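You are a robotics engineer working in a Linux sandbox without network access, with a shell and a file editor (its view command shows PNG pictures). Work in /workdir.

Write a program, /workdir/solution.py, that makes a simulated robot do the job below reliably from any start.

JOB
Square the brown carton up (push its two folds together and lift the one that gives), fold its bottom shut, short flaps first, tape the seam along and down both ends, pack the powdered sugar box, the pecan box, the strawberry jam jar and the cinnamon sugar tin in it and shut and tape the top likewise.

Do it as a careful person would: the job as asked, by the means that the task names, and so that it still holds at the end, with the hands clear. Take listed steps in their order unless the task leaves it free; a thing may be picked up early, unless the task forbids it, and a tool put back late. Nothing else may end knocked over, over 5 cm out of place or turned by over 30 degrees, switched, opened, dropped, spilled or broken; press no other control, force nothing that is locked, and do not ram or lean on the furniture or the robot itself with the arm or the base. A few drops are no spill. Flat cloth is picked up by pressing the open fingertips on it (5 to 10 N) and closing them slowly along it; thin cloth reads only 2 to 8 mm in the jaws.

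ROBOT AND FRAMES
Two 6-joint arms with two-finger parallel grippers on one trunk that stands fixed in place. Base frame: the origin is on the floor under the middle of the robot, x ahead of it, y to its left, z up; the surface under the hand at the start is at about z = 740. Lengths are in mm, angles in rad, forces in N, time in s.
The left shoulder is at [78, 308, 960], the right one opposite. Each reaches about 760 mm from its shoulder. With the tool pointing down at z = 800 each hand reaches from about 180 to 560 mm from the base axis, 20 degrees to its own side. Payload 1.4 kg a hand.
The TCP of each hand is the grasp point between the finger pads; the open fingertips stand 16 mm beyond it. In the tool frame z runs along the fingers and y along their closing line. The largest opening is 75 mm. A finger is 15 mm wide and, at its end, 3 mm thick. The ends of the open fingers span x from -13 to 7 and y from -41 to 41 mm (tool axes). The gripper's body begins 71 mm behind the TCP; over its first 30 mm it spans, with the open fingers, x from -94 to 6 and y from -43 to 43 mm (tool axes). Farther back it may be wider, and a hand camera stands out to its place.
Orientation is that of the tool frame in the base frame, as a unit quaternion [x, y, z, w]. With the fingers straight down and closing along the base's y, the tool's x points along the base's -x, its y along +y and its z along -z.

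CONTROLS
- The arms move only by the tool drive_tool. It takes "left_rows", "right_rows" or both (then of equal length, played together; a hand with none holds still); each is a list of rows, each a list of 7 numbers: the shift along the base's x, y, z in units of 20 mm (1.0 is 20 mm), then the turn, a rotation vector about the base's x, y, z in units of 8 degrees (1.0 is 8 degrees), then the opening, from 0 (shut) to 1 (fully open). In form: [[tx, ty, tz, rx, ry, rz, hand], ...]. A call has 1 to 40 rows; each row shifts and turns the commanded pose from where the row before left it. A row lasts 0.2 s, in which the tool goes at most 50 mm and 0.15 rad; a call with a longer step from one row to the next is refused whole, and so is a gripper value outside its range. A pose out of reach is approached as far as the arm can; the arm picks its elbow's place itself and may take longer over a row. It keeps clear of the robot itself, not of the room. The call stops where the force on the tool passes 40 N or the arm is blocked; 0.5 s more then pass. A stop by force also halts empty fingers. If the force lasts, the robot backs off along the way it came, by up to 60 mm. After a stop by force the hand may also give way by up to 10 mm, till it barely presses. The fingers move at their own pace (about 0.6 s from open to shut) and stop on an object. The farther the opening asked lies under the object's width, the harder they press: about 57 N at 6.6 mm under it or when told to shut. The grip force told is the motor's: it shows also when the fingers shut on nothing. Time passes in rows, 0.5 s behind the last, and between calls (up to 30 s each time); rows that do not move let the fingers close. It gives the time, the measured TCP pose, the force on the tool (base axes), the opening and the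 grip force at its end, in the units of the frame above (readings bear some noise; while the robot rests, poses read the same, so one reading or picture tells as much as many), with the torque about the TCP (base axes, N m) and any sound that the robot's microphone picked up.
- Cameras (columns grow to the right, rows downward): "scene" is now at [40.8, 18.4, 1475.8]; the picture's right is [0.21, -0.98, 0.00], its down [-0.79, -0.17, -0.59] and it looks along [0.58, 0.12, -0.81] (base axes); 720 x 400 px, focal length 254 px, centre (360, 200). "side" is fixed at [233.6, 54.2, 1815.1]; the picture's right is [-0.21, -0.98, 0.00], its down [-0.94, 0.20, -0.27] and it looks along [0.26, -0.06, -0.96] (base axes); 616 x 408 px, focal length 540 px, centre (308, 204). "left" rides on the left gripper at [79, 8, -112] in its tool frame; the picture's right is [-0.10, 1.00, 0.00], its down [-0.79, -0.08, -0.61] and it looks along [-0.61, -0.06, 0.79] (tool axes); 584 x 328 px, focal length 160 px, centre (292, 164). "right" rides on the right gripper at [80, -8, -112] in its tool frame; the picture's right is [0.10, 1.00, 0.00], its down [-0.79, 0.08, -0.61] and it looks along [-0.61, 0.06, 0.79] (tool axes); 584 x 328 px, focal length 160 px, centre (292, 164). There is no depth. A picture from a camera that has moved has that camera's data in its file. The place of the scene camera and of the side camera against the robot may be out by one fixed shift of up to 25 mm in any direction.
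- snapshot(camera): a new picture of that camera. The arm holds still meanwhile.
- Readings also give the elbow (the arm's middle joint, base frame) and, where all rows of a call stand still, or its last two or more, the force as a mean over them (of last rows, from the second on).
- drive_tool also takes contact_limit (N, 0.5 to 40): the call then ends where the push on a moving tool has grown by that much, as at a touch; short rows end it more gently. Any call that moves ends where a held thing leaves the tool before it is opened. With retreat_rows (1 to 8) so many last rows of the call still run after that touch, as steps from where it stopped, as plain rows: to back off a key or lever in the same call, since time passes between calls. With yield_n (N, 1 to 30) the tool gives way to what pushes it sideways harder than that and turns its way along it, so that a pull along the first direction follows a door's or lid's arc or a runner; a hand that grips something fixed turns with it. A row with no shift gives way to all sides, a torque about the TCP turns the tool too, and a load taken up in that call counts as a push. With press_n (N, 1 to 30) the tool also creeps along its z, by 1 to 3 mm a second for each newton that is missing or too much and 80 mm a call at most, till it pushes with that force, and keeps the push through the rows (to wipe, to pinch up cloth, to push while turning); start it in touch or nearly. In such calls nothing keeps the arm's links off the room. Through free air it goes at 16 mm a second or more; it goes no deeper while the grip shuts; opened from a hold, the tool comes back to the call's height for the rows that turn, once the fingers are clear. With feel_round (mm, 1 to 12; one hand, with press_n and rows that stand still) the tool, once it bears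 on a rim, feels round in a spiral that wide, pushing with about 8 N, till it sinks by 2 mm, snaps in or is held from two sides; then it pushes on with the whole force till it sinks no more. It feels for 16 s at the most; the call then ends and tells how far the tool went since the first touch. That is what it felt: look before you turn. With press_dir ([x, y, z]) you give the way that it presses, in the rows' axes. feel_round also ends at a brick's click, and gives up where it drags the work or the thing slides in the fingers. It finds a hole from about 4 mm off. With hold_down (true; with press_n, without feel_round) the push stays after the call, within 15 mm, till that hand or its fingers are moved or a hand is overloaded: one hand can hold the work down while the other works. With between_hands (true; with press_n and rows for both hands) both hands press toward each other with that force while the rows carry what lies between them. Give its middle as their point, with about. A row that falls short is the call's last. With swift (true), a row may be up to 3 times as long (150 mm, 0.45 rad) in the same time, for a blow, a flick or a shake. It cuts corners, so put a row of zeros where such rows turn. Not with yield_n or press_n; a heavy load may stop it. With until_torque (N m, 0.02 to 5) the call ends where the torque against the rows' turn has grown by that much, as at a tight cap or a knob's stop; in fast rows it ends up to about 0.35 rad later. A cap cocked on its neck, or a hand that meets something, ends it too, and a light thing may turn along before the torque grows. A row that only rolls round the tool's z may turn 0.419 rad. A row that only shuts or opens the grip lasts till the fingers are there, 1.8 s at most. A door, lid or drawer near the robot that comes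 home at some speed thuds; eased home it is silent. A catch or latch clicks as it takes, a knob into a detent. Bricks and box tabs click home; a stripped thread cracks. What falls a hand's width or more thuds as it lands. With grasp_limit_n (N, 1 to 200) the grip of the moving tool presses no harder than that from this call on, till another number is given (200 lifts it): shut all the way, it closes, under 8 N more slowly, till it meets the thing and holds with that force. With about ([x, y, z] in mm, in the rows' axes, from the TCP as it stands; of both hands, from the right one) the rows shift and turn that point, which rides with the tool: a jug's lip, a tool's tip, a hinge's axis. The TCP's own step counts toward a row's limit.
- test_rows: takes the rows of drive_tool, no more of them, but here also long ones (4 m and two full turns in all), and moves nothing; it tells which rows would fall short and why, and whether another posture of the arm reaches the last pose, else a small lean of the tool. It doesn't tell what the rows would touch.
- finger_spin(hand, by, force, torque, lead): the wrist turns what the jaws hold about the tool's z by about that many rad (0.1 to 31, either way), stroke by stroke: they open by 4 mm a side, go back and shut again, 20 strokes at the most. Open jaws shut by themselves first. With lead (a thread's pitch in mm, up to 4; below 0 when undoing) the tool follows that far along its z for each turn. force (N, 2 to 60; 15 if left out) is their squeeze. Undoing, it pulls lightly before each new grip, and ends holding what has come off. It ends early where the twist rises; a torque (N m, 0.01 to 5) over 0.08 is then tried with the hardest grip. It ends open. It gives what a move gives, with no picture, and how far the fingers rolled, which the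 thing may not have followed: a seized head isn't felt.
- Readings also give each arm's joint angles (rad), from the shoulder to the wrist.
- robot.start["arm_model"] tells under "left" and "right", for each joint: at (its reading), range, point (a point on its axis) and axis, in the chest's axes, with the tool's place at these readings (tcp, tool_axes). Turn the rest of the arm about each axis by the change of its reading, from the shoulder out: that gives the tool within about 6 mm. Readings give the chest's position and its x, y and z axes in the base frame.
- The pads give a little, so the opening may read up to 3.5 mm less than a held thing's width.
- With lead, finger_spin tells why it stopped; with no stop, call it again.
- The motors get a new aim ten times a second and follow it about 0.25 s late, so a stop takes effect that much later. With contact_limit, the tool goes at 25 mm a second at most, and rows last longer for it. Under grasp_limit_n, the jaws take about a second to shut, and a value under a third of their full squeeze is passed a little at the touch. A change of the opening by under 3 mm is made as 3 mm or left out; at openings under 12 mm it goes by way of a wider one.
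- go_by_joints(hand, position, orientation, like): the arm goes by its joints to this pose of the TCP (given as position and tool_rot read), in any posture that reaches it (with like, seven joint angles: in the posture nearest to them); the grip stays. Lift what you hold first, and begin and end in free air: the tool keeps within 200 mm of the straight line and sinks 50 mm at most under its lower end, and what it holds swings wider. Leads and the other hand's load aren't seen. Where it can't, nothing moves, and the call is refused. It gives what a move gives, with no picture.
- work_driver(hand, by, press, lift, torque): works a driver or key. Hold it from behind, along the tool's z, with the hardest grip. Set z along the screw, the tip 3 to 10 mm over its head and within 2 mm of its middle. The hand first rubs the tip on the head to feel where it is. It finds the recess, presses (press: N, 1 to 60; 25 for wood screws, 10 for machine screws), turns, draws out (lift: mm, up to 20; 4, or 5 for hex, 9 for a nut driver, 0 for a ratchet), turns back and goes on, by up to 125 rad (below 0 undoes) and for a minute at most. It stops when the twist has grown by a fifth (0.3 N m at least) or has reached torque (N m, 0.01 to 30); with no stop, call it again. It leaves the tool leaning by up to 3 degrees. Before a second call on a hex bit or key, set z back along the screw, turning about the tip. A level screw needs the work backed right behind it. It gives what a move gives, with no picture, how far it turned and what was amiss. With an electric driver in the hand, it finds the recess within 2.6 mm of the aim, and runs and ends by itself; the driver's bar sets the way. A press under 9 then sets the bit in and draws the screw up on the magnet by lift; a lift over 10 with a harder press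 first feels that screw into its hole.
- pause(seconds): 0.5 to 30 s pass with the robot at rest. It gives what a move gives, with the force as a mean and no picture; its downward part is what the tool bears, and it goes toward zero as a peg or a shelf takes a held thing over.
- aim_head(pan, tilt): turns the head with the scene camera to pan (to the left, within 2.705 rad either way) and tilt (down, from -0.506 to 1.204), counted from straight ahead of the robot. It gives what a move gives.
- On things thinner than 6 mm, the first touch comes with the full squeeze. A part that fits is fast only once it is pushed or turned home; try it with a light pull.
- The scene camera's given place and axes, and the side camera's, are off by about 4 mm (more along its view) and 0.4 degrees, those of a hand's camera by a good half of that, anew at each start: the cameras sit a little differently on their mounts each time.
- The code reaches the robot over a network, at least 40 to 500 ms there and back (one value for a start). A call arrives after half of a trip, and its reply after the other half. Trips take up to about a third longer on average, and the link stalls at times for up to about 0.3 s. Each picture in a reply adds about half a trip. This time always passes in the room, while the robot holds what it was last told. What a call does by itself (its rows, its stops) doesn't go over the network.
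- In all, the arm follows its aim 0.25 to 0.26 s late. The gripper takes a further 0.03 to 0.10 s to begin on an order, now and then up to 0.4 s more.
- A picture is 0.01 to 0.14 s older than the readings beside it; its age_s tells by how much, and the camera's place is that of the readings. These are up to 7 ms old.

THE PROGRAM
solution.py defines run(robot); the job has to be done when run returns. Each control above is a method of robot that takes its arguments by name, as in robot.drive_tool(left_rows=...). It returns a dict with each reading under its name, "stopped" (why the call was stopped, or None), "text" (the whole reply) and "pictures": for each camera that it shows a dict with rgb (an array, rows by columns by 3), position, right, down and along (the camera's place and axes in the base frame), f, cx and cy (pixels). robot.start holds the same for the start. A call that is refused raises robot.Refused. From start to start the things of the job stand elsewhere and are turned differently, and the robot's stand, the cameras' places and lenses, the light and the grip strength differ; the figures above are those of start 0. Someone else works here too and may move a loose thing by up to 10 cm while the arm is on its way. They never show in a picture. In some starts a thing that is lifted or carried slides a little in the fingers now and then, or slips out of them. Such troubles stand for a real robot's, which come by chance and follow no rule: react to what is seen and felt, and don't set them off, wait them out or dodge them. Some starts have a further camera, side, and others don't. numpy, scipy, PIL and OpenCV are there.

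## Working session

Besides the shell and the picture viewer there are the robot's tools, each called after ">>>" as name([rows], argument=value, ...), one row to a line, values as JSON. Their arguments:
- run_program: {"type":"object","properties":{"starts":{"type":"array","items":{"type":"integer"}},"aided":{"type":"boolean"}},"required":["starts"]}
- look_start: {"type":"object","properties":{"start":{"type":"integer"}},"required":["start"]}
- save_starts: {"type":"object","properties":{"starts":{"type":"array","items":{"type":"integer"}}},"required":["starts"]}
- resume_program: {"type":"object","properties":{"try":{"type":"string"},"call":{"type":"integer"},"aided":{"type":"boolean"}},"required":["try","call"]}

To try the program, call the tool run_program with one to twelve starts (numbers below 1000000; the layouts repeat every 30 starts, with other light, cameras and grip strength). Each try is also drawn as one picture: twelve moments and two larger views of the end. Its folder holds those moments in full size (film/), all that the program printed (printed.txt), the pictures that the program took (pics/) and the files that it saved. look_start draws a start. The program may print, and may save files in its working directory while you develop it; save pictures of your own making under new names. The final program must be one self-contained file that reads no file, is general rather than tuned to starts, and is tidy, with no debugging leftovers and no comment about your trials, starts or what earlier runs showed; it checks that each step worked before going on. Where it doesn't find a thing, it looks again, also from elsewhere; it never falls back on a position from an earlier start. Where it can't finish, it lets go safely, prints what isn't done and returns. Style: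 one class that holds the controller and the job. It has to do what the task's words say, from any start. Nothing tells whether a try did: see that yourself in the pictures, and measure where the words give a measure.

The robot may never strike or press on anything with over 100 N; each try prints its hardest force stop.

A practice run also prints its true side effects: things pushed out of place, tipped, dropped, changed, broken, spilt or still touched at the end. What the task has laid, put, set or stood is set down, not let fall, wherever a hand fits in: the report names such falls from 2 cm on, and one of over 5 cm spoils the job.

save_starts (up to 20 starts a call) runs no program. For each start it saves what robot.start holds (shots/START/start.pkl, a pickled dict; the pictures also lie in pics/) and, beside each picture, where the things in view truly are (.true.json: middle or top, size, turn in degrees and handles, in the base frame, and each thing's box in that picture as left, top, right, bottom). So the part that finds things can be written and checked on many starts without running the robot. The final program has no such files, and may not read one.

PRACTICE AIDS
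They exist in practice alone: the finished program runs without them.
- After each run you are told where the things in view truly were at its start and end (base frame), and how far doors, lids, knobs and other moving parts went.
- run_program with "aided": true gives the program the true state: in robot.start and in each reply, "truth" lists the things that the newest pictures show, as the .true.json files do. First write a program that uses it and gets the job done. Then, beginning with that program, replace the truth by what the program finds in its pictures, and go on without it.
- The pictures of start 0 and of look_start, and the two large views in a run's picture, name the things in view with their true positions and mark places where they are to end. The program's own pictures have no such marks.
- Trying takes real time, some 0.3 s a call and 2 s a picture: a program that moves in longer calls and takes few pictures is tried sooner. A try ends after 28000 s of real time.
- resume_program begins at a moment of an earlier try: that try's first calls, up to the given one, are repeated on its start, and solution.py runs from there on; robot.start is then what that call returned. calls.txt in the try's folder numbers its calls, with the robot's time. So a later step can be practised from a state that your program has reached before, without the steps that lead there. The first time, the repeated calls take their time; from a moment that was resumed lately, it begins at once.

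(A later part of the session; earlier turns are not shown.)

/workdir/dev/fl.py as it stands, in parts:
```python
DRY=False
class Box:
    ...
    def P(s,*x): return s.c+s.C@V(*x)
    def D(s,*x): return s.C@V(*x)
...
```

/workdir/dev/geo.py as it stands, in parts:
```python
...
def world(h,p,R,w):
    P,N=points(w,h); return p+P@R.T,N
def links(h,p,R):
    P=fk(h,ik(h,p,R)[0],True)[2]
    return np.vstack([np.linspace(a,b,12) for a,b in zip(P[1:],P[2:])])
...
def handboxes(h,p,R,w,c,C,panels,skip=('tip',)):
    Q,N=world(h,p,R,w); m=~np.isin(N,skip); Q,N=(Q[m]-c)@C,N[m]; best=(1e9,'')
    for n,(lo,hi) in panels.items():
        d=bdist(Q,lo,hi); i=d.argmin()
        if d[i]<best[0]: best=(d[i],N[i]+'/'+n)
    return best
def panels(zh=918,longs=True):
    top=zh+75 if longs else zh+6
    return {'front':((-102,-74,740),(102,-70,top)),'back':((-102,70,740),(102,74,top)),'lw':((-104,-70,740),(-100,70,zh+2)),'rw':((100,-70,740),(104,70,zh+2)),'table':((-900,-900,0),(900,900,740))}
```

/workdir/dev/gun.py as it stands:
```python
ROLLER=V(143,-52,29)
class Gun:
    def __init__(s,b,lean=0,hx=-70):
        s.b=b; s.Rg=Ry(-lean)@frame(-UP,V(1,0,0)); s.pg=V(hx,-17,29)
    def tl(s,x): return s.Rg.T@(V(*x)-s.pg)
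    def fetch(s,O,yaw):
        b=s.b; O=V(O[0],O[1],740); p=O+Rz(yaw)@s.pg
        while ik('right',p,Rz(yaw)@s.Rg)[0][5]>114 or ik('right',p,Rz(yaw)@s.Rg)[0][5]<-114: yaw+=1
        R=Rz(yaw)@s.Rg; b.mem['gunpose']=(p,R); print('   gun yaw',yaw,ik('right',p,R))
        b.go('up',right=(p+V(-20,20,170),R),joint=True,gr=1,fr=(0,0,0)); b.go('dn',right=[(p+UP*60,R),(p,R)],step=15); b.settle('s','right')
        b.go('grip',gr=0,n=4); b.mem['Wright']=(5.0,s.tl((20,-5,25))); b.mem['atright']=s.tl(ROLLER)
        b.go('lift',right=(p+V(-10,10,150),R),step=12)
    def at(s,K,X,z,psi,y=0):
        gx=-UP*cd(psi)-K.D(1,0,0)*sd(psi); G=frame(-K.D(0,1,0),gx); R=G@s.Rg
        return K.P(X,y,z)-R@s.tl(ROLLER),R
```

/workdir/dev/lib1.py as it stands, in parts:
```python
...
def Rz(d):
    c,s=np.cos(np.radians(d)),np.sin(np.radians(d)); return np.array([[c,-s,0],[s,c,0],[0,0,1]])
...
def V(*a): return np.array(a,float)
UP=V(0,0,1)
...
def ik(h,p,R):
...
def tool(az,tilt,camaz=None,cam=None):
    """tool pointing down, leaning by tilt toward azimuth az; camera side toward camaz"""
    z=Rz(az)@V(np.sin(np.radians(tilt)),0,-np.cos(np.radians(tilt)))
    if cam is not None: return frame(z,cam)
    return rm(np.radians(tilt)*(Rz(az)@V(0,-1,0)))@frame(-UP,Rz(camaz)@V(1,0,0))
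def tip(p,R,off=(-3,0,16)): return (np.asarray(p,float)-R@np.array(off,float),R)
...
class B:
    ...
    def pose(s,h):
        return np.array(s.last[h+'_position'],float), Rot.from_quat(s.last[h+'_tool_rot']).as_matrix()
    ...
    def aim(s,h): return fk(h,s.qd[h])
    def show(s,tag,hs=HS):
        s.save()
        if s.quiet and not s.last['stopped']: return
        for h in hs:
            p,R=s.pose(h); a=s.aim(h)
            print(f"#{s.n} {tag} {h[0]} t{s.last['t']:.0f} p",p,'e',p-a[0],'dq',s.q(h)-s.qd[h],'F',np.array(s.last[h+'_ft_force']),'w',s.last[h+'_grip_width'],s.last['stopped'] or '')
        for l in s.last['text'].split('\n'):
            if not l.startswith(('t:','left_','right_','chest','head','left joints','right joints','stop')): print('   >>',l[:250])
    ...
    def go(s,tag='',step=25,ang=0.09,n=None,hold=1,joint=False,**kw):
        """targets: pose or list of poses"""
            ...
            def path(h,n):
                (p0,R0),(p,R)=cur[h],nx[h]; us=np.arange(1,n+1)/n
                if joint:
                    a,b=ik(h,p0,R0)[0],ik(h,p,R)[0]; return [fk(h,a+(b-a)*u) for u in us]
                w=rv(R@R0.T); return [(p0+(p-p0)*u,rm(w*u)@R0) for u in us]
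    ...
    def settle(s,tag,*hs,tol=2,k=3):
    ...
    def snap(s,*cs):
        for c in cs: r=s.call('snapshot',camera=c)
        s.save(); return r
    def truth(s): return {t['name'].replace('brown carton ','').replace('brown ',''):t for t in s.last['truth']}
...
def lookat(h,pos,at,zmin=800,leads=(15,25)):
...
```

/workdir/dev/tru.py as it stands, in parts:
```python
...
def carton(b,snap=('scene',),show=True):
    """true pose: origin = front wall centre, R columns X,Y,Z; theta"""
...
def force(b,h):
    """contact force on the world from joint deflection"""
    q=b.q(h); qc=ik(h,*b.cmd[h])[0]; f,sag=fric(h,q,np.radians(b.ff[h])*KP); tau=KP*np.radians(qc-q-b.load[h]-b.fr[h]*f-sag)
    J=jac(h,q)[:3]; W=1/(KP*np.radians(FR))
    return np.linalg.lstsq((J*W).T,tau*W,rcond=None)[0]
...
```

```bash
cd /workdir; cat tools/mk.sh tools/res.py tools/dry.py tools/v.py; cat runs/063_start0/printed.txt | cut -c1-220; ls runs/063_start0 runs/063_start0/pics | head -80; cat dev/an5.py
```

```text
#!/bin/bash
cd /workdir; cat dev/lib1.py "$@" > solution.py
import sys,pickle
# prepare dev/resume.pkl: run dir, call number in the controller's own count
S=pickle.load(open(f'/workdir/runs/{sys.argv[1]}/states.pkl','rb')); n=int(sys.argv[2])
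pickle.dump(S[n],open('/workdir/dev/resume.pkl','wb')); print('ok',n)
"""dry.py exp.py run call cx cy az [zh] [nolong]: kinematic dry run of an experiment"""
import sys,pickle,os
sys.path.insert(0,'/workdir/dev'); os.chdir('/tmp')
import geo
from lib1 import *
src=open('/workdir/dev/lib1.py').read()+open('/workdir/dev/tru.py').read()+''.join(open('/workdir/dev/'+f).read() for f in sys.argv[1].split('+'))
S=pickle.load(open(f'/workdir/runs/{sys.argv[2]}/states.pkl','rb'))[int(sys.argv[3])]
cx,cy,az=map(float,sys.argv[4:7]); zh=float(sys.argv[7]) if len(sys.argv)>7 else 918; PAN=geo.panels(zh,len(sys.argv)<=8)
N={}; exec(src,N); B=N['B']; c=V(cx,cy,0); C=Rz(az)
def init(s,robot):
    s.__dict__.update(S); s.F=s.mem['F']; s.states={}; s.ff={h:np.zeros(6) for h in HS}; s.quiet=True; s.last={'stopped':None,'text':'','t':0,'left_grip_width':3,'right_grip_width':3,'truth':[]}
def play(s,tag,paths,G={},hold=0,F={},**kw):
    for h,g in G.items(): s.grip[h]=g
    n=len(next(iter(paths.values()))); hh=(1e9,''); cl={h:(1e9,'') for h in paths}; mg={h:99 for h in paths}
    for i in sorted(set([*range(0,n,2),n-1])):
        for h in paths: s.qd[h]=paths[h][i]
        X={h:(*s.aim(h),max(0,s.grip[h])*75) for h in HS}; hh=min(hh,geo.handhand(X['left'],X['right']))
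        for h in paths: cl[h]=min(cl[h],geo.handboxes(h,*X[h],c,C,PAN)); mg[h]=min(mg[h],ik(h,*X[h][:2])[1])
    print(f'{tag:6s}',*[f'{h[0]}: ik {mg[h]:.0f} box {cl[h][0]:.0f} {cl[h][1] if cl[h][0]<15 else ""};' for h in paths],f'hh {hh[0]:.0f} {hh[1]}' if hh[0]<40 else '')
    return s.last
B.__init__=init; B.play=play; B.settle=lambda s,*a,**k:None; B.snap=lambda s,*a:None; B.pose=lambda s,h:s.aim(h); B.q=lambda s,h:s.qd[h]; B.call=lambda s,*a,**k:s.last
N['carton']=lambda b,*a,**k:(c,np.c_[C[:,0],-UP,C[:,1]],90,c+UP*867); N['force']=lambda b,h:np.zeros(3); N['DRY']=True
N['run'](None)
"""v.py run n_scene [hand pics from the end]: last scene crops over the last hand pictures"""
import cv2,numpy as np,glob,sys,os
run=glob.glob(f'/workdir/runs/{sys.argv[1]}*')[0]
fs=sorted(glob.glob(run+'/pics/*.png'),key=lambda f:int(os.path.basename(f).split('_')[0]))
sc=[f for f in fs if 'scene' in f]; hd=[f for f in fs if 'left' in f[-9:] or 'right' in f[-10:]]
S=[sc[int(i)] for i in sys.argv[2].split(',') if i]; H=[hd[int(i)] for i in sys.argv[3].split(',') if i] if len(sys.argv)>3 else []
x0,y0,x1,y1=map(int,sys.argv[4].split(',')) if len(sys.argv)>4 else (250,70,470,270)
rows=[]
def lab(i,f): cv2.putText(i,os.path.basename(f)[:-4],(4,14),0,.5,(0,255,255),1); return i
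A=[lab(cv2.resize(cv2.imread(f)[y0:y1,x0:x1],(390,int(390*(y1-y0)/(x1-x0))),interpolation=cv2.INTER_CUBIC),f) for f in S]; Bq=[lab(cv2.imread(f),f) for f in H]
for L,k in((A,3),(Bq,2)):
    for i in range(0,len(L),k):
        r=np.hstack(L[i:i+k]); rows.append(np.pad(r,((0,2),(0,1170-r.shape[1]),(0,0))))
cv2.imwrite('/workdir/view/a.png',np.vstack(rows))
   ~#281 th 89 c [ 441.  -227.5  866.3] Xaz -64 up [  -0. -100.   -0.] bB=90 fB=90 lB=90 rB=90 fT=3 res0 
   ~#284 th 89 c [ 441.  -227.5  866.3] Xaz -64 up [  -0. -100.   -0.] bB=90 fB=90 lB=90 rB=90 fT=3 res0 
    al roller [-93.6  -0.6   5.3] 
   ~#289 th 89 c [ 441.  -227.5  866.3] Xaz -64 up [  -0. -100.    0.] bB=90 fB=90 lB=90 rB=90 bT=2 res0 
    c roller [-115.8   -0.1   -3.9] 
    c roller [-116.5    1.6   -3. ] 
   ~#293 th 89 c [ 442.  -229.5  866.3] Xaz -64 up [  -0. -100.    0.] bB=90 fB=90 lB=90 rB=90 res0 
    dn roller [-110.2    6.   -11.7] 
   ~#295 th 89 c [ 444.9 -236.   866.3] Xaz -63 up [  -0. -100.   -0.] bB=90 fB=90 lB=90 res0 
    dn roller [-106.8   10.8  -28.9] 
   ~#297 th 89 c [ 447.  -238.5  866.3] Xaz -64 up [   0. -100.   -0.] bB=90 fB=90 lB=90 res0 
    cut roller [-92.7  -6.4 -52.7] 
   ~#300 th 89 c [ 453.6 -256.   866.3] Xaz -63 up [  -0. -100.   -0.] bB=90 fB=90 lB=90 res0 
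    cut roller [-89.9  -6.9 -54.4] 
   ~#303 th 89 c [ 456.  -261.5  866.3] Xaz -64 up [  -0. -100.    0.] bB=90 fB=90 lB=90 rB=90 res0 
    away roller [-164.5    7.1  -50.5] 
   ~#306 th 89 c [ 456.  -261.5  866.3] Xaz -64 up [   0. -100.   -0.] bB=90 fB=90 lB=90 res0 
['carton', 'powdered sugar box', 'inside', 'pecan box', 'strawberry jam jar', 'cinnamon sugar tin', 'red tape gun', 'left wall', 'left bottom flap', 'left top flap', 'back bottom flap', 'back wall', 'toppings tray', 'fro
runs/063_start0:
calls.txt
film
film.png
pics
printed.txt
solution.py
states.pkl

runs/063_start0/pics:
336_scene.json
336_scene.png
337_scene.json
337_scene.png
340_scene.json
340_scene.png
342_left.json
342_left.png
345_scene.json
345_scene.png
346_left.json
346_left.png
349_scene.json
349_scene.png
351_scene.json
351_scene.png
353_scene.json
353_scene.png
354_left.json
354_left.png
356_scene.json
356_scene.png
357_left.json
357_left.png
359_scene.json
359_scene.png
360_left.json
360_left.png
362_scene.json
362_scene.png
363_left.json
363_left.png
import sys; sys.path.insert(0,'/workdir/dev')
import geo
exec(open('dev/lib1.py').read()+open('dev/tru.py').read()+open('dev/fl.py').read()+open('dev/gun.py').read())
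K=Box.__new__(Box)
for c in ((440,-225),(470,-210)):
 for az in (-55,-48,-40,-32):
  C=K.C=Rz(az); K.c=cc=V(*c,0); o=f'{c} {az}:'
  for top in (924,855):
    out=[]
    for X in (-70,-40):
      for da in range(-70,-10,10):
        for tilt in (40,50):
          for roll in range(0,91,15):
            R=tool(az+da,tilt,camaz=az+da+180+roll); p,_=tip(cc+C@V(X,58,top),R); q,m=ik('left',p,R)
            if m<12: continue
            Q=(geo.world('left',p,R,0)[0]-cc)@C; L=(geo.links('left',p,R)-cc)@C
            cl=min(Q[:,1].min(),L[:,1][L[:,0]>-330].min()-45)
            inside=(abs(Q[:,0])<110)&(abs(Q[:,1])<80)
            if Q[inside,2].min()>top-8: out.append((round(cl),X,da,tilt,roll,round(m)))
    out.sort(reverse=True); o+=f' L{out[0]} R'
    for lean in (0,12,24):
      g=Gun(None,lean); o+=' %d'%min(ik('right',*g.at(K,X,top+z,psi))[1] for X,z,psi in ((135,-50,25),(115,11,25),(50,11,0),(-50,11,-30),(-115,11,-52),(-115,-55,-52),(-115,-55,-35),(-150,-40,-35)))
  print(o)
```

View /workdir/start0/pics/000_scene.png

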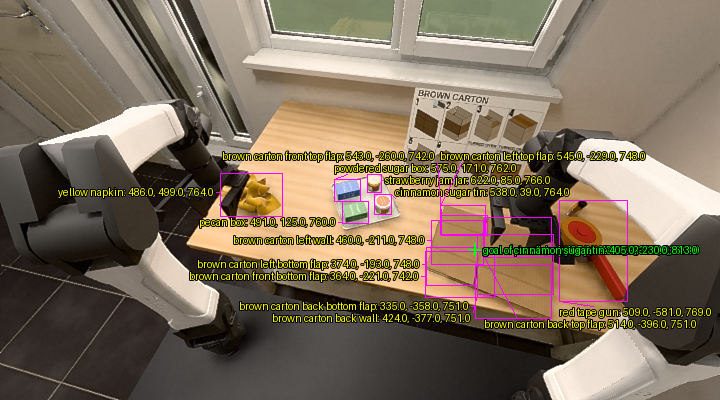

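```bash
cd /workdir; python3 - <<'E'
import cv2,numpy as np
a=cv2.imread('start0/pics/000_side.png'); print(a.shape)
ims=[]
for s in (0,3,7,12):
    import glob
    f=sorted(glob.glob(f'shots/{s}/pics/*scene.png'))[0]
    ims.append(cv2.imread(f))
cv2.imwrite('view/a.png',np.vstack([np.hstack(ims[:2]),np.hstack(ims[2:])]))
E
```

```text
(408, 616, 3)
```

View /workdir/view/a.png

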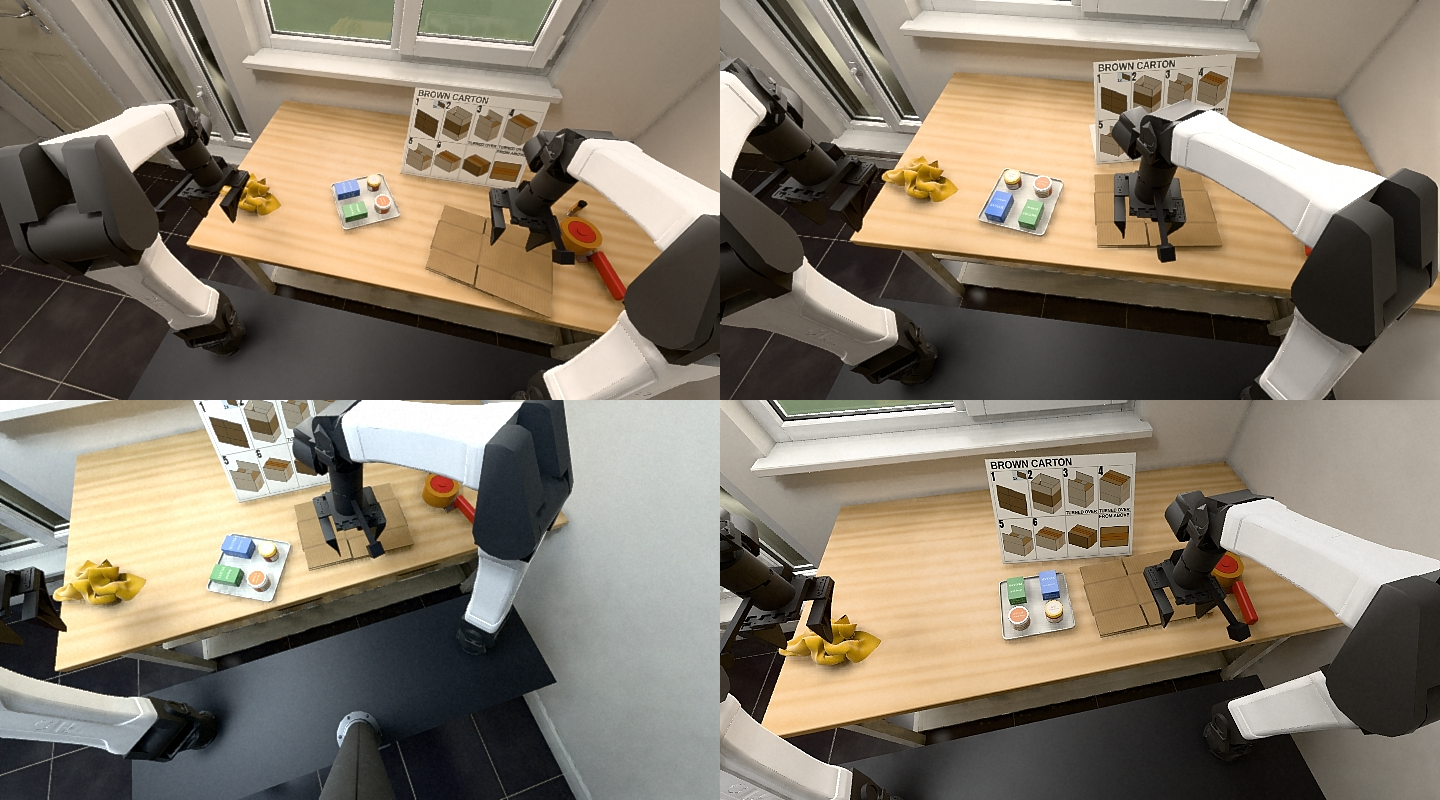

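View /workdir/runs/063_start0/film.png

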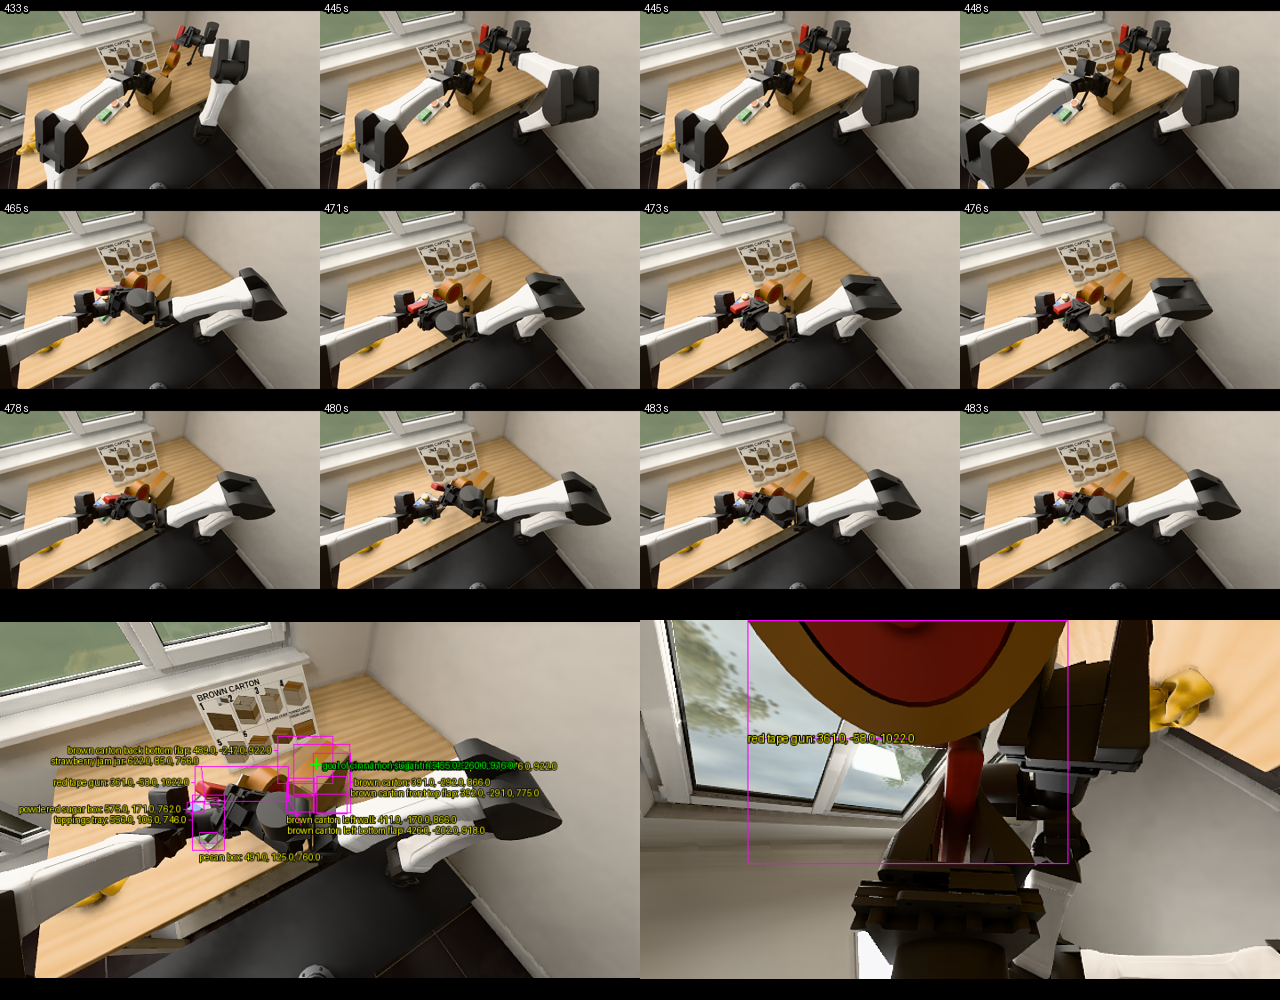

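```bash
cd /workdir; python3 - <<'E'
s=open('dev/lib1.py').read()
s=s.replace("""        if s.quiet and not s.last['stopped']: return
        for h in hs:
""","""        for h in hs if not s.quiet or s.last['stopped'] else ():
""")
open('dev/lib1.py','w').write(s)
E
cat > dev/an6.py <<'E'
import sys; sys.path.insert(0,'/workdir/dev')
import geo
exec(open('dev/lib1.py').read()+open('dev/tru.py').read()+open('dev/fl.py').read()+open('dev/gun.py').read())
K=Box.__new__(Box)
az=-64; C=K.C=Rz(az); K.c=cc=V(441,-227.5,0); top=924; out=[]
for X in (-85,-70,-40):
  for da in range(-70,-10,10):
    for tilt in (40,50):
      for roll in range(0,91,15):
        R=tool(az+da,tilt,camaz=az+da+180+roll); p,_=tip(cc+C@V(X,58,top),R); q,m=ik('left',p,R)
        if m<8: continue
        Q=(geo.world('left',p,R,0)[0]-cc)@C; L=(geo.links('left',p,R)-cc)@C
        cl=min(Q[:,1].min(),L[:,1][L[:,0]>-330].min()-45)
        inside=(abs(Q[:,0])<110)&(abs(Q[:,1])<80)
        if Q[inside,2].min()>top-8: out.append((round(cl),X,da,tilt,roll,round(m)))
out.sort(reverse=True); print(out[:10])
E
python3 dev/an6.py; cat dev/geo.py; tail -5 runs/062_start0/calls.txt | cut -c1-200; cat runs/062_start0/printed.txt | cut -c1-200
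```

```text
[(22, -85, -30, 50, 75, 18), (20, -85, -30, 50, 60, 17), (12, -70, -30, 50, 90, 10), (12, -85, -30, 50, 90, 22), (11, -70, -20, 50, 60, 30), (11, -85, -20, 50, 60, 37), (10, -85, -40, 50, 0, 8), (8, -40, -20, 50, 60, 9), (4, -85, -20, 40, 60, 13), (1, -85, -30, 50, 0, 32)]
"""rough solid model of hand and arm for clearance checks"""
import numpy as np
from lib1 import *
def boxes(w,h='right'):
    Bx=[]
    for s in (1,-1):
        for z0,z1 in zip(np.linspace(16,-71,9)[:-1],np.linspace(16,-71,9)[1:]):
            d=16-z1; t=3+0.2*d; y=sorted((s*w/2,s*(w/2+t)))
            Bx.append(((-13-0.93*max(0,d-5),y[0],z1),(7,y[1],z0),'tip' if d<25 else 'finger'))
    r=43+22*(1-w/75); cy=-8 if h=='right' else 8
    Bx+=[((-94,-r,-101),(6,r,-71),'rail'),((-80,-36,-215),(-8,36,-101),'motor'),((-8,cy-6,-150),(70,cy+6,-118),'camarm'),((64,cy-17,-132),(98,cy+17,-100),'cam')]
    return Bx
_c={}
def points(w,h):
    k=(round(w/5),h)
    if k not in _c:
        P=[];N=[]
        for lo,hi,n in boxes(k[0]*5,h):
            g=np.stack(np.meshgrid(*[np.linspace(a,b,max(2,int(np.ceil((b-a)/6))+1)) for a,b in zip(lo,hi)],indexing='ij'),-1).reshape(-1,3)
            g=g[((g==np.array(lo))|(g==np.array(hi))).any(1)]; P.append(g); N+=[n]*len(g)
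        _c[k]=(np.vstack(P),np.array(N))
    return _c[k]
def bdist(Q,lo,hi):
    d=np.maximum(np.array(lo)-Q,Q-np.array(hi)); return np.linalg.norm(np.maximum(d,0),axis=1)+np.minimum(d.max(1),0)
def world(h,p,R,w):
    P,N=points(w,h); return p+P@R.T,N
def links(h,p,R):
    P=fk(h,ik(h,p,R)[0],True)[2]
    return np.vstack([np.linspace(a,b,12) for a,b in zip(P[1:],P[2:])])
def handhand(L,Rr):
    Q,N=world('left',*L); p,R,w=Rr; q=(Q-p)@R; best=(1e9,'')
    for lo,hi,n in boxes(w):
        d=bdist(q,lo,hi); i=d.argmin()
        if d[i]<best[0]: best=(d[i],N[i]+'/'+n)
    a,b=links('left',*L[:2]),links('right',*Rr[:2]); Q2=world('right',*Rr)[0][::7]
    for A,Bq,r,n in ((a,b,80,'arm/arm'),(a,Q2,40,'arm/hand'),(b,Q[::7],40,'hand/arm')):
        d=np.linalg.norm(A[:,None]-Bq[None],axis=2).min()-r
        if d<best[0]: best=(d,n)
    return best
def handboxes(h,p,R,w,c,C,panels,skip=('tip',)):
    Q,N=world(h,p,R,w); m=~np.isin(N,skip); Q,N=(Q[m]-c)@C,N[m]; best=(1e9,'')
    for n,(lo,hi) in panels.items():
        d=bdist(Q,lo,hi); i=d.argmin()
        if d[i]<best[0]: best=(d[i],N[i]+'/'+n)
    return best
def panels(zh=918,longs=True):
    top=zh+75 if longs else zh+6
    return {'front':((-102,-74,740),(102,-70,top)),'back':((-102,70,740),(102,74,top)),'lw':((-104,-70,740),(-100,70,zh+2)),'rw':((100,-70,740),(104,70,zh+2)),'table':((-900,-900,0),(900,900,740))}
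276 439.3 s snapshot
277 442.6 s drive_tool
278 442.7 s snapshot
279 445.0 s drive_tool
280 445.1 s snapshot
   ~#273 th 89 c [ 440.9 -227.5  866.3] Xaz -64 up [  -0. -100.    0.] bB=90 fB=90 lB=90 rB=90 fT=3 res1 
    0 roller [83.3 -4.  11.5] 
    c2 roller [79.3 -2.7  9.1] 
   ~#276 th 89 c [ 441.  -227.5  866.2] Xaz -64 up [  -0. -100.   -0.] bB=90 fB=90 lB=90 rB=90 fT=3 res0 
    al roller [57.   3.6  9.3] 
   ~#278 th 89 c [ 441.  -227.5  866.2] Xaz -64 up [  -0. -100.   -0.] bB=90 fB=90 lB=90 rB=90 fT=3 res0 
    al roller [18.9  2.8  9.9] 
   ~#280 th 89 c [ 441.  -227.5  866.2] Xaz -64 up [  -0. -100.   -0.] bB=90 fB=90 lB=90 rB=90 fT=3 res0 
['carton', 'powdered sugar box', 'inside', 'pecan box', 'strawberry jam jar', 'cinnamon sugar tin', 'left bottom flap', 'front bottom flap', 'back bottom flap', 'left wall', 'red tape gun', 'back wall
```

```bash
cd /workdir; cat >> dev/gun.py <<'E'
    def back(s):
        b=s.b; p,R=b.mem['gunpose']
        b.go('carry',right=[(V(440,-520,1020),tool(10,40,cam=V(0,1,0))),(p+V(-10,10,150),R)],joint=True,fr=(0,0,0))
        b.go('dn',right=[(p+UP*40,R),(p+UP*4,R)],step=12); b.settle('s','right'); b.mem['Wright']=None
        b.go('dn',right=(p,R),n=4); b.go('open',gr=1,n=4); b.go('up',right=(p+V(-10,10,130),R),step=15)
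E
cat > dev/e26.py <<'E'
def run(robot):
    b=B(robot); b.quiet=True; K=Box(b); P,D=K.P,K.D; g=Gun(b); top=924
    b.go('up',right=[g.at(K,-170,top+40,-30),g.at(K,0,top+60,0),g.at(K,190,top+40,25)])
    g.back()
    b.go('look',right=lookat('right',P(220,0,940),P(104,0,880),zmin=830),joint=True); b.snap('right')
    b.go('look',right=lookat('right',P(60,-60,1080),P(30,0,924),zmin=950),joint=True); b.snap('right'); carton(b)
    print([ (k,v) for k,v in b.truth().items() if 'gun' in k])
E
tail -2 runs/063_start0/calls.txt; python3 tools/dry.py fl.py+gun.py+e26.py 063_start0 306 456 -261.5 -64 918 nolong; tools/mk.sh dev/tru.py dev/fl.py dev/gun.py dev/e26.py; python3 tools/res.py 063_start0 306
```

```text
306 482.9 s snapshot
307 483.1 s snapshot
up     r: ik 22 box 138 ; hh 39 rail/tip
carry  r: ik 5 box 159 ; 
dn     r: ik 5 box 39 ; 
dn     r: ik 5 box 35 ; 
open   r: ik 5 box 35 ; 
up     r: ik 5 box 49 ; 
  !! lookat -13.515641121979101
   !! unreachable look right [ 472.4 -365.2  878.7] [-30.4  60.2  65.4 101.5  50.7 121.1] -13.515641121979101
look   r: ik -13 box -2 finger/rw; 
look   r: ik -13 box -2 finger/rw; 
[]
ok 306
```

```bash
cd /workdir; cat > dev/an7.py <<'E'
import sys; sys.path.insert(0,'/workdir/dev')
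import geo
exec(open('dev/lib1.py').read()+open('dev/tru.py').read()+open('dev/fl.py').read()+open('dev/gun.py').read())
K=Box.__new__(Box); C=K.C=Rz(-64); K.c=V(456,-261.5,0)
for pos in ((200,-100,960),(220,-60,1000),(190,-130,1020),(240,-100,950),(200,-60,1050)):
    p,R=lookat('right',K.P(*pos),K.P(104,0,890),zmin=830); print(pos,p,ik('right',p,R),geo.handboxes('right',p,R,75,K.c,C,geo.panels(918,False),()))
E
python3 dev/an7.py
```

```text
(200, -100, 960) [ 492.3 -357.2  925.9] (array([-17.3,  27.6,  85.8,  56.8,  40.4, -89.4]), np.float64(28.552851461446508)) (np.float64(11.332498890387118), 'finger/front')
(220, -60, 1000) [ 493.7 -363.4  936.1] (array([ -13.8,   35.1,   68.5,   76.9,   28.2, -108.7]), np.float64(9.265091747147338)) (np.float64(3.9346864137946698), 'tip/rw')
(190, -130, 1020) [ 470.1 -377.8  954.3] (array([-14.9,  13.5,  98.2,  47.8,  25. , -89.2]), np.float64(28.80573649725096)) (np.float64(5.322463268684028), 'tip/front')
(240, -100, 950) [ 488.1 -385.3  932.9] (array([ -24.1,   38.4,   69.4,   79.2,   48.1, -112.2]), np.float64(5.780115490549349)) (np.float64(-1.427428889146853), 'tip/rw')
(200, -60, 1050) [ 492.8 -365.4  957.4] (array([ -8. ,  31.5,  68.5,  75. ,  13.2, -98.3]), np.float64(13.04650029644742)) (np.float64(16.12089541643717), 'tip/rw')
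```

```bash
cd /workdir; sed -i "s/lookat('right',P(220,0,940),P(104,0,880),zmin=830)/lookat('right',P(230,-125,980),P(104,0,890),zmin=830)/; s/P(60,-60,1080),P(30,0,924),zmin=950/P(200,-80,1080),P(70,0,914),zmin=950/" dev/e26.py;  python3 tools/dry.py fl.py+gun.py+e26.py 063_start0 306 456 -261.5 -64 918 nolong; tools/mk.sh dev/tru.py dev/fl.py dev/gun.py dev/e26.py
```

```text
up     r: ik 22 box 138 ; hh 39 rail/tip
carry  r: ik 5 box 159 ; 
dn     r: ik 5 box 39 ; 
dn     r: ik 5 box 35 ; 
open   r: ik 5 box 35 ; 
up     r: ik 5 box 49 ; 
look   r: ik 9 box 15 finger/front; 
look   r: ik 3 box 24 ; 
[]
```

>>> resume_program(try="runs/063_start0", call=306, aided=true)

```text
start 0: the program ran to its end; ended at 521 s after 14 calls; force stops 0; side effects: none; picture: runs/064_start0/film.png
truly, at the start (base frame, mm): brown carton middle [454.0, -240.0, 742.0], turned -102.0 degrees; powdered sugar box middle [575.0, 171.0, 762.0], turned -152.0 degrees; brown carton inside top [405.0, -230.0, 813.0], turned -102.0 degrees; pecan box middle [491.0, 125.0, 760.0], turned -152.0 degrees; strawberry jam jar middle [622.0, 85.0, 766.0], turned -152.0 degrees; cinnamon sugar tin middle [538.0, 39.0, 764.0], turned -152.0 degrees; brown carton front bottom flap middle [364.0, -221.0, 742.0], turned to 0.0 degrees (shut 90.0, open 0.0); brown carton left bottom flap middle [374.0, -193.0, 748.0], turned to 0.0 degrees (shut 90.0, open 0.0); brown carton back bottom flap middle [335.0, -358.0, 751.0], turned to 0.0 degrees (shut 90.0, open 0.0); brown carton left wall middle [460.0, -211.0, 748.0], turned to 2.0 degrees (shut 90.0, open 0.0); brown carton back wall middle [424.0, -377.0, 751.0], turned to 178.0 degrees (shut 90.0, open 0.0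); brown carton left top flap middle [545.0, -229.0, 748.0], turned to 0.0 degrees (shut 90.0, open 0.0); brown carton front top flap middle [543.0, -260.0, 742.0], turned to 0.0 degrees (shut 90.0, open 0.0); yellow napkin middle [486.0, 499.0, 764.0], its own corners [[453.0, 529.0, 741.0], [474.0, 381.0, 745.0], [515.0, 525.0, 799.0], [494.0, 623.0, 729.0]], 22% lying open; brown carton back top flap middle [514.0, -396.0, 751.0], turned to 0.0 degrees (shut 90.0, open 0.0); red tape gun middle [509.0, -581.0, 769.0], turned 13.0 degrees
truly, at the end (base frame, mm): brown carton middle [391.0, -292.0, 866.0], turned -64.0 degrees; powdered sugar box middle [575.0, 171.0, 762.0], turned -152.0 degrees; brown carton inside top [455.0, -260.0, 916.0], turned -64.0 degrees; pecan box middle [491.0, 125.0, 760.0], turned -152.0 degrees; strawberry jam jar middle [622.0, 85.0, 766.0], turned -152.0 degrees; cinnamon sugar tin middle [538.0, 39.0, 764.0], turned -152.0 degrees; brown carton right bottom flap middle [486.0, -320.0, 918.0], turned to 90.0 degrees (shut 90.0, open 0.0); brown carton front bottom flap middle [423.0, -276.0, 922.0], turned to 90.1 degrees (shut 90.0, open 0.0); brown carton right wall middle [501.0, -353.0, 866.0], turned to 88.8 degrees (shut 90.0, open 0.0); brown carton back bottom flap middle [489.0, -247.0, 922.0], turned to 90.3 degrees (shut 90.0, open 0.0); brown carton left wall middle [411.0, -170.0, 866.0], turned to 88.8 degrees (shut 90.0, open 0.0); brown carton left bottom flap middle [426.0, -202.0, 918.0], turned to 90.0 degrees (shut 90.0, open 0.0); brown carton back wall middle [521.0, -231.0, 866.0], turned to 91.2 degrees (shut 90.0, open 0.0); brown carton left top flap middle [411.0, -170.0, 779.0], turned to -0.0 degrees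 (shut 90.0, open 0.0); brown carton right top flap middle [501.0, -353.0, 779.0], turned to 0.1 degrees (shut 90.0, open 0.0); brown carton front top flap middle [392.0, -291.0, 775.0], turned to 1.4 degrees (shut 90.0, open 0.0)
truly, parts that move: brown carton front bottom flap turns from 90 (shut) to 0 (open) degrees: 0 at the start, 0 to 90.3 on the way, 90.1 at the end; brown carton left bottom flap turns from 90 (shut) to 0 (open) degrees: 0 at the start, 0 to 90 on the way, 90 at the end; brown carton back bottom flap turns from 90 (shut) to 0 (open) degrees: 0 at the start, 0 to 90.3 on the way, 90.3 at the end; brown carton left wall turns from 90 (shut) to 0 (open) degrees: 2 at the start, 2 to 88.8 on the way, 88.8 at the end; brown carton back wall turns from 90 (shut) to 0 (open) degrees: 178 at the start, 91.2 to 178 on the way, 91.2 at the end; brown carton left top flap turns from 90 (shut) to 0 (open) degrees: 0 at the start, 0 to 0 on the way, -0 at the end; brown carton front top flap turns from 90 (shut) to 0 (open) degrees: 0 at the start, 0 to 3.2 on the way, 1.4 at the end; brown carton back top flap turns from 90 (shut) to 0 (open) degrees: 0 at the start, 0 to 0 on the way, 0 at the end
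   ~#307 th 89 c [ 456.  -261.5  866.3] Xaz -64 up [  -0. -100.   -0.] bB=90 fB=90 lB=90 rB=90 res0 
   ~#320 th 89 c [ 456.  -261.5  866.3] Xaz -64 up [   0. -100.   -0.] bB=90 fB=90 lB=90 rB=90 res0 
[]
```

```bash
cd /workdir; python3 tools/v.py 064 -1 0,1
```

```text
(no output)
```

View /workdir/view/a.png

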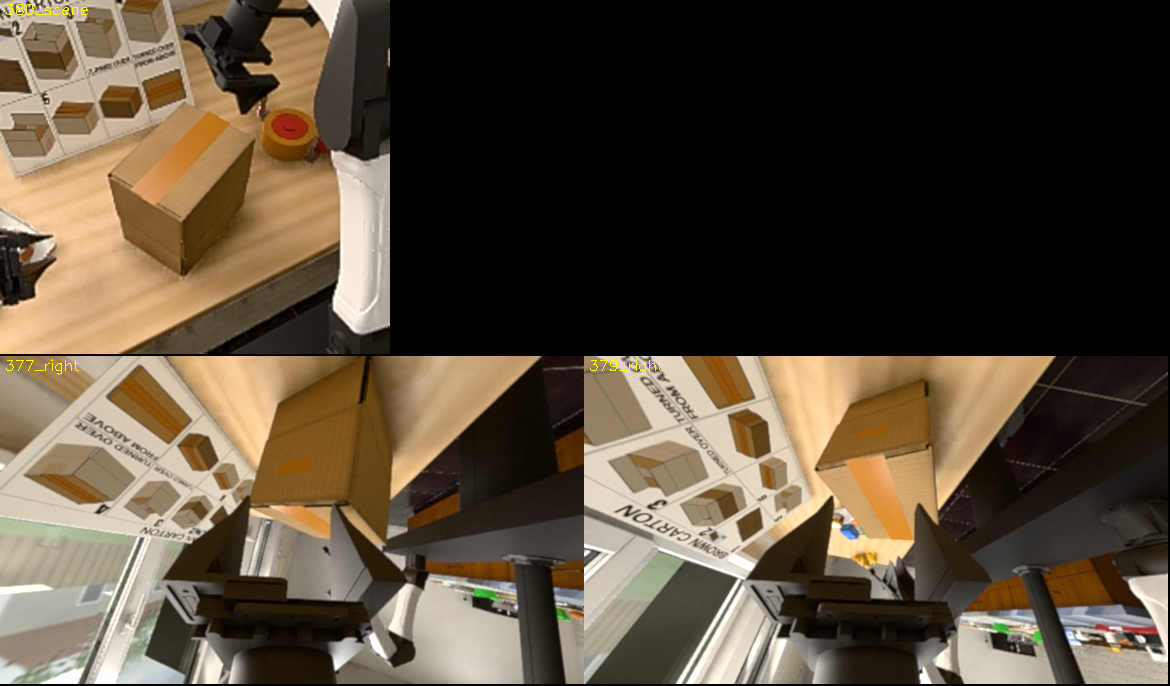

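```bash
cd /workdir; cut -c1-170 runs/061_start0/printed.txt; sed -n '/^def run/,$p' runs/062_start0/solution.py; python3 - <<'E'
import cv2,glob,numpy as np
fs=sorted(glob.glob('runs/064_start0/pics/*right.png'))
a=cv2.imread(fs[0])[0:200,220:420]; b=cv2.imread(fs[1])[0:200,200:400]
cv2.imwrite('view/a.png',np.hstack([cv2.resize(x,None,fx=3,fy=3,interpolation=cv2.INTER_CUBIC)[::-1,::-1] for x in(a,b)]))
E
```

```text
   ~#252 th 89 c [ 440.  -227.5  866.3] Xaz -64 up [   0. -100.   -0.] bB=84 fB=82 lB=89 rB=89 fT=4 res0 
       l e [ 0.2 -0.1 -3.2] F [-0.5 -0.  -6.3]
   ~#254 th 89 c [ 440.  -227.5  866.3] Xaz -64 up [   0. -100.   -0.] bB=90 fB=89 lB=90 rB=90 fT=4 res0 
   gun yaw 23 (array([-43.8,  57.4,  67.9,  54.7,   0. , 113.2]), np.float64(4.843995816219788))
   ~#262 th 89 c [ 440.7 -227.5  866.3] Xaz -64 up [  -0. -100.    0.] bB=90 fB=90 lB=90 rB=90 fT=3 res1 
    pre roller [135.2  -1.9 -51.5] 
    pr roller [105.7  -1.7 -48.1] 
   ~#270 th 89 c [ 440.8 -227.5  866.3] Xaz -64 up [   0. -100.    0.] bB=90 fB=90 lB=90 rB=90 fT=3 res1 
    up roller [105.7  -1.2  -8.2] 
   ~#272 th 89 c [ 440.9 -227.5  866.3] Xaz -64 up [   0. -100.    0.] bB=90 fB=90 lB=90 rB=90 fT=3 res1 
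    c1 roller [107.6  -4.3  -6.5] 
    c2 roller [108.7  -6.5 -20.9] 
   ~#275 th 89 c [ 441.  -227.5  866.3] Xaz -64 up [  -0. -100.   -0.] bB=90 fB=90 lB=90 rB=90 fT=3 res0 
    al roller [105.5  -2.9 -16.9] 
   ~#277 th 89 c [ 440.4 -227.   866.8] Xaz -64 up [   1. -100.    0.] bB=90 fB=90 lB=90 rB=90 fT=3 res1 
['carton', 'powdered sugar box', 'inside', 'pecan box', 'strawberry jam jar', 'cinnamon sugar tin', 'left bottom flap', 'front bottom flap', 'back bottom flap', 'left wal
def run(robot):
    b=B(robot); b.quiet=True; K=Box(b); P,D=K.P,K.D; g=Gun(b); top=924
    def ro(t):
        if DRY: return
        p,R=b.pose('right'); print('   ',t,'roller',K.C.T@(p+R@g.tl(ROLLER)-K.c)-UP*top,b.last['stopped'] or '')
    for z in (0,6,12,18):
        b.go('c1',right=g.at(K,112,top+z,28),fr=D(-3.5,0,0),step=3); ro(z)
        p,R=b.pose('right')
        if (K.C.T@(p+R@g.tl(ROLLER)-K.c))[0]<97: break
    b.go('c2',right=g.at(K,85,top+11,22),fr=D(0,0,-6),step=4); ro('c2'); carton(b)
    b.go('al',right=g.at(K,50,top+11,12),step=6); ro('al'); carton(b)
    b.go('al',right=g.at(K,10,top+11,12),step=6); ro('al'); carton(b)
    print([k for k in b.truth()])
```

View /workdir/view/a.png

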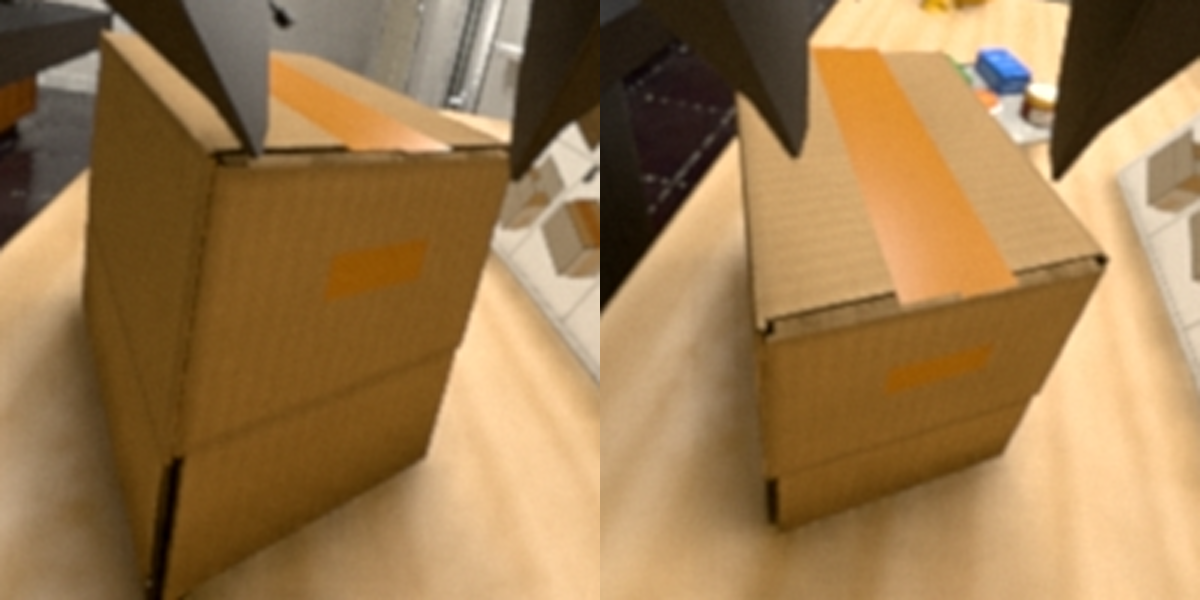

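```bash
cd /workdir; cat > dev/e27.py <<'E'
def run(robot):
    b=B(robot); b.quiet=True; K=Box(b); P,D=K.P,K.D; g=Gun(b); top=924
    def ro(t):
        if DRY: return
        p,R=b.pose('right'); print('   ',t,'roller',K.C.T@(p+R@g.tl(ROLLER)-K.c)-UP*top,'F',K.C.T@force(b,'right'),'ft',K.C.T@b.last['right_ft_force'],b.last['stopped'] or '')
    p,R=b.aim('left'); b.go('off',fl=(0,0,0),n=3); b.go('off',left=(p+D(-40,0,30),R))
    b.go('park',left=[(P(-170,60,980),R),lookat('left',(450,110,930),(396,-136,890),zmin=830)],joint=True)
    b.go('up',right=g.at(K,10,top+40,0),fr=(0,0,0),step=8); ro('up'); b.snap('scene')
    for X,f in ((-90,0.5),(-70,1.5),(-50,2.5),(-30,3.5),(-12,4.5)):
        b.go('ov',right=g.at(K,X,top+35,-10)); b.go('dn',right=g.at(K,X,top+11,-10),step=3); ro('dn')
        b.go('pr',fr=-UP*f,n=8,hold=3); ro(f)
        b.go('up',right=g.at(K,X,top+40,-10),fr=(0,0,0),step=8); ro('up'); b.go('side',right=g.at(K,120,top+45,10)); b.snap('scene')
E
python3 tools/dry.py fl.py+gun.py+e27.py 062_start0 280 441 -227.5 -64 918 nolong | head -12; tools/mk.sh dev/tru.py dev/fl.py dev/gun.py dev/e27.py; python3 tools/res.py 062_start0 280
```

```text
off    l: ik 41 box 37 ; 
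off    l: ik 47 box 42 ; 
park   l: ik 41 box 60 ; 
up     r: ik 44 box 119 ; 
ov     r: ik 40 box 155 ; 
dn     r: ik 35 box 131 ; 
pr     r: ik 35 box 131 ; 
up     r: ik 36 box 139 ; 
side   r: ik 33 box 155 ; 
ov     r: ik 35 box 154 ; 
dn     r: ik 35 box 131 ; 
pr     r: ik 35 box 131 ; 
ok 280
```

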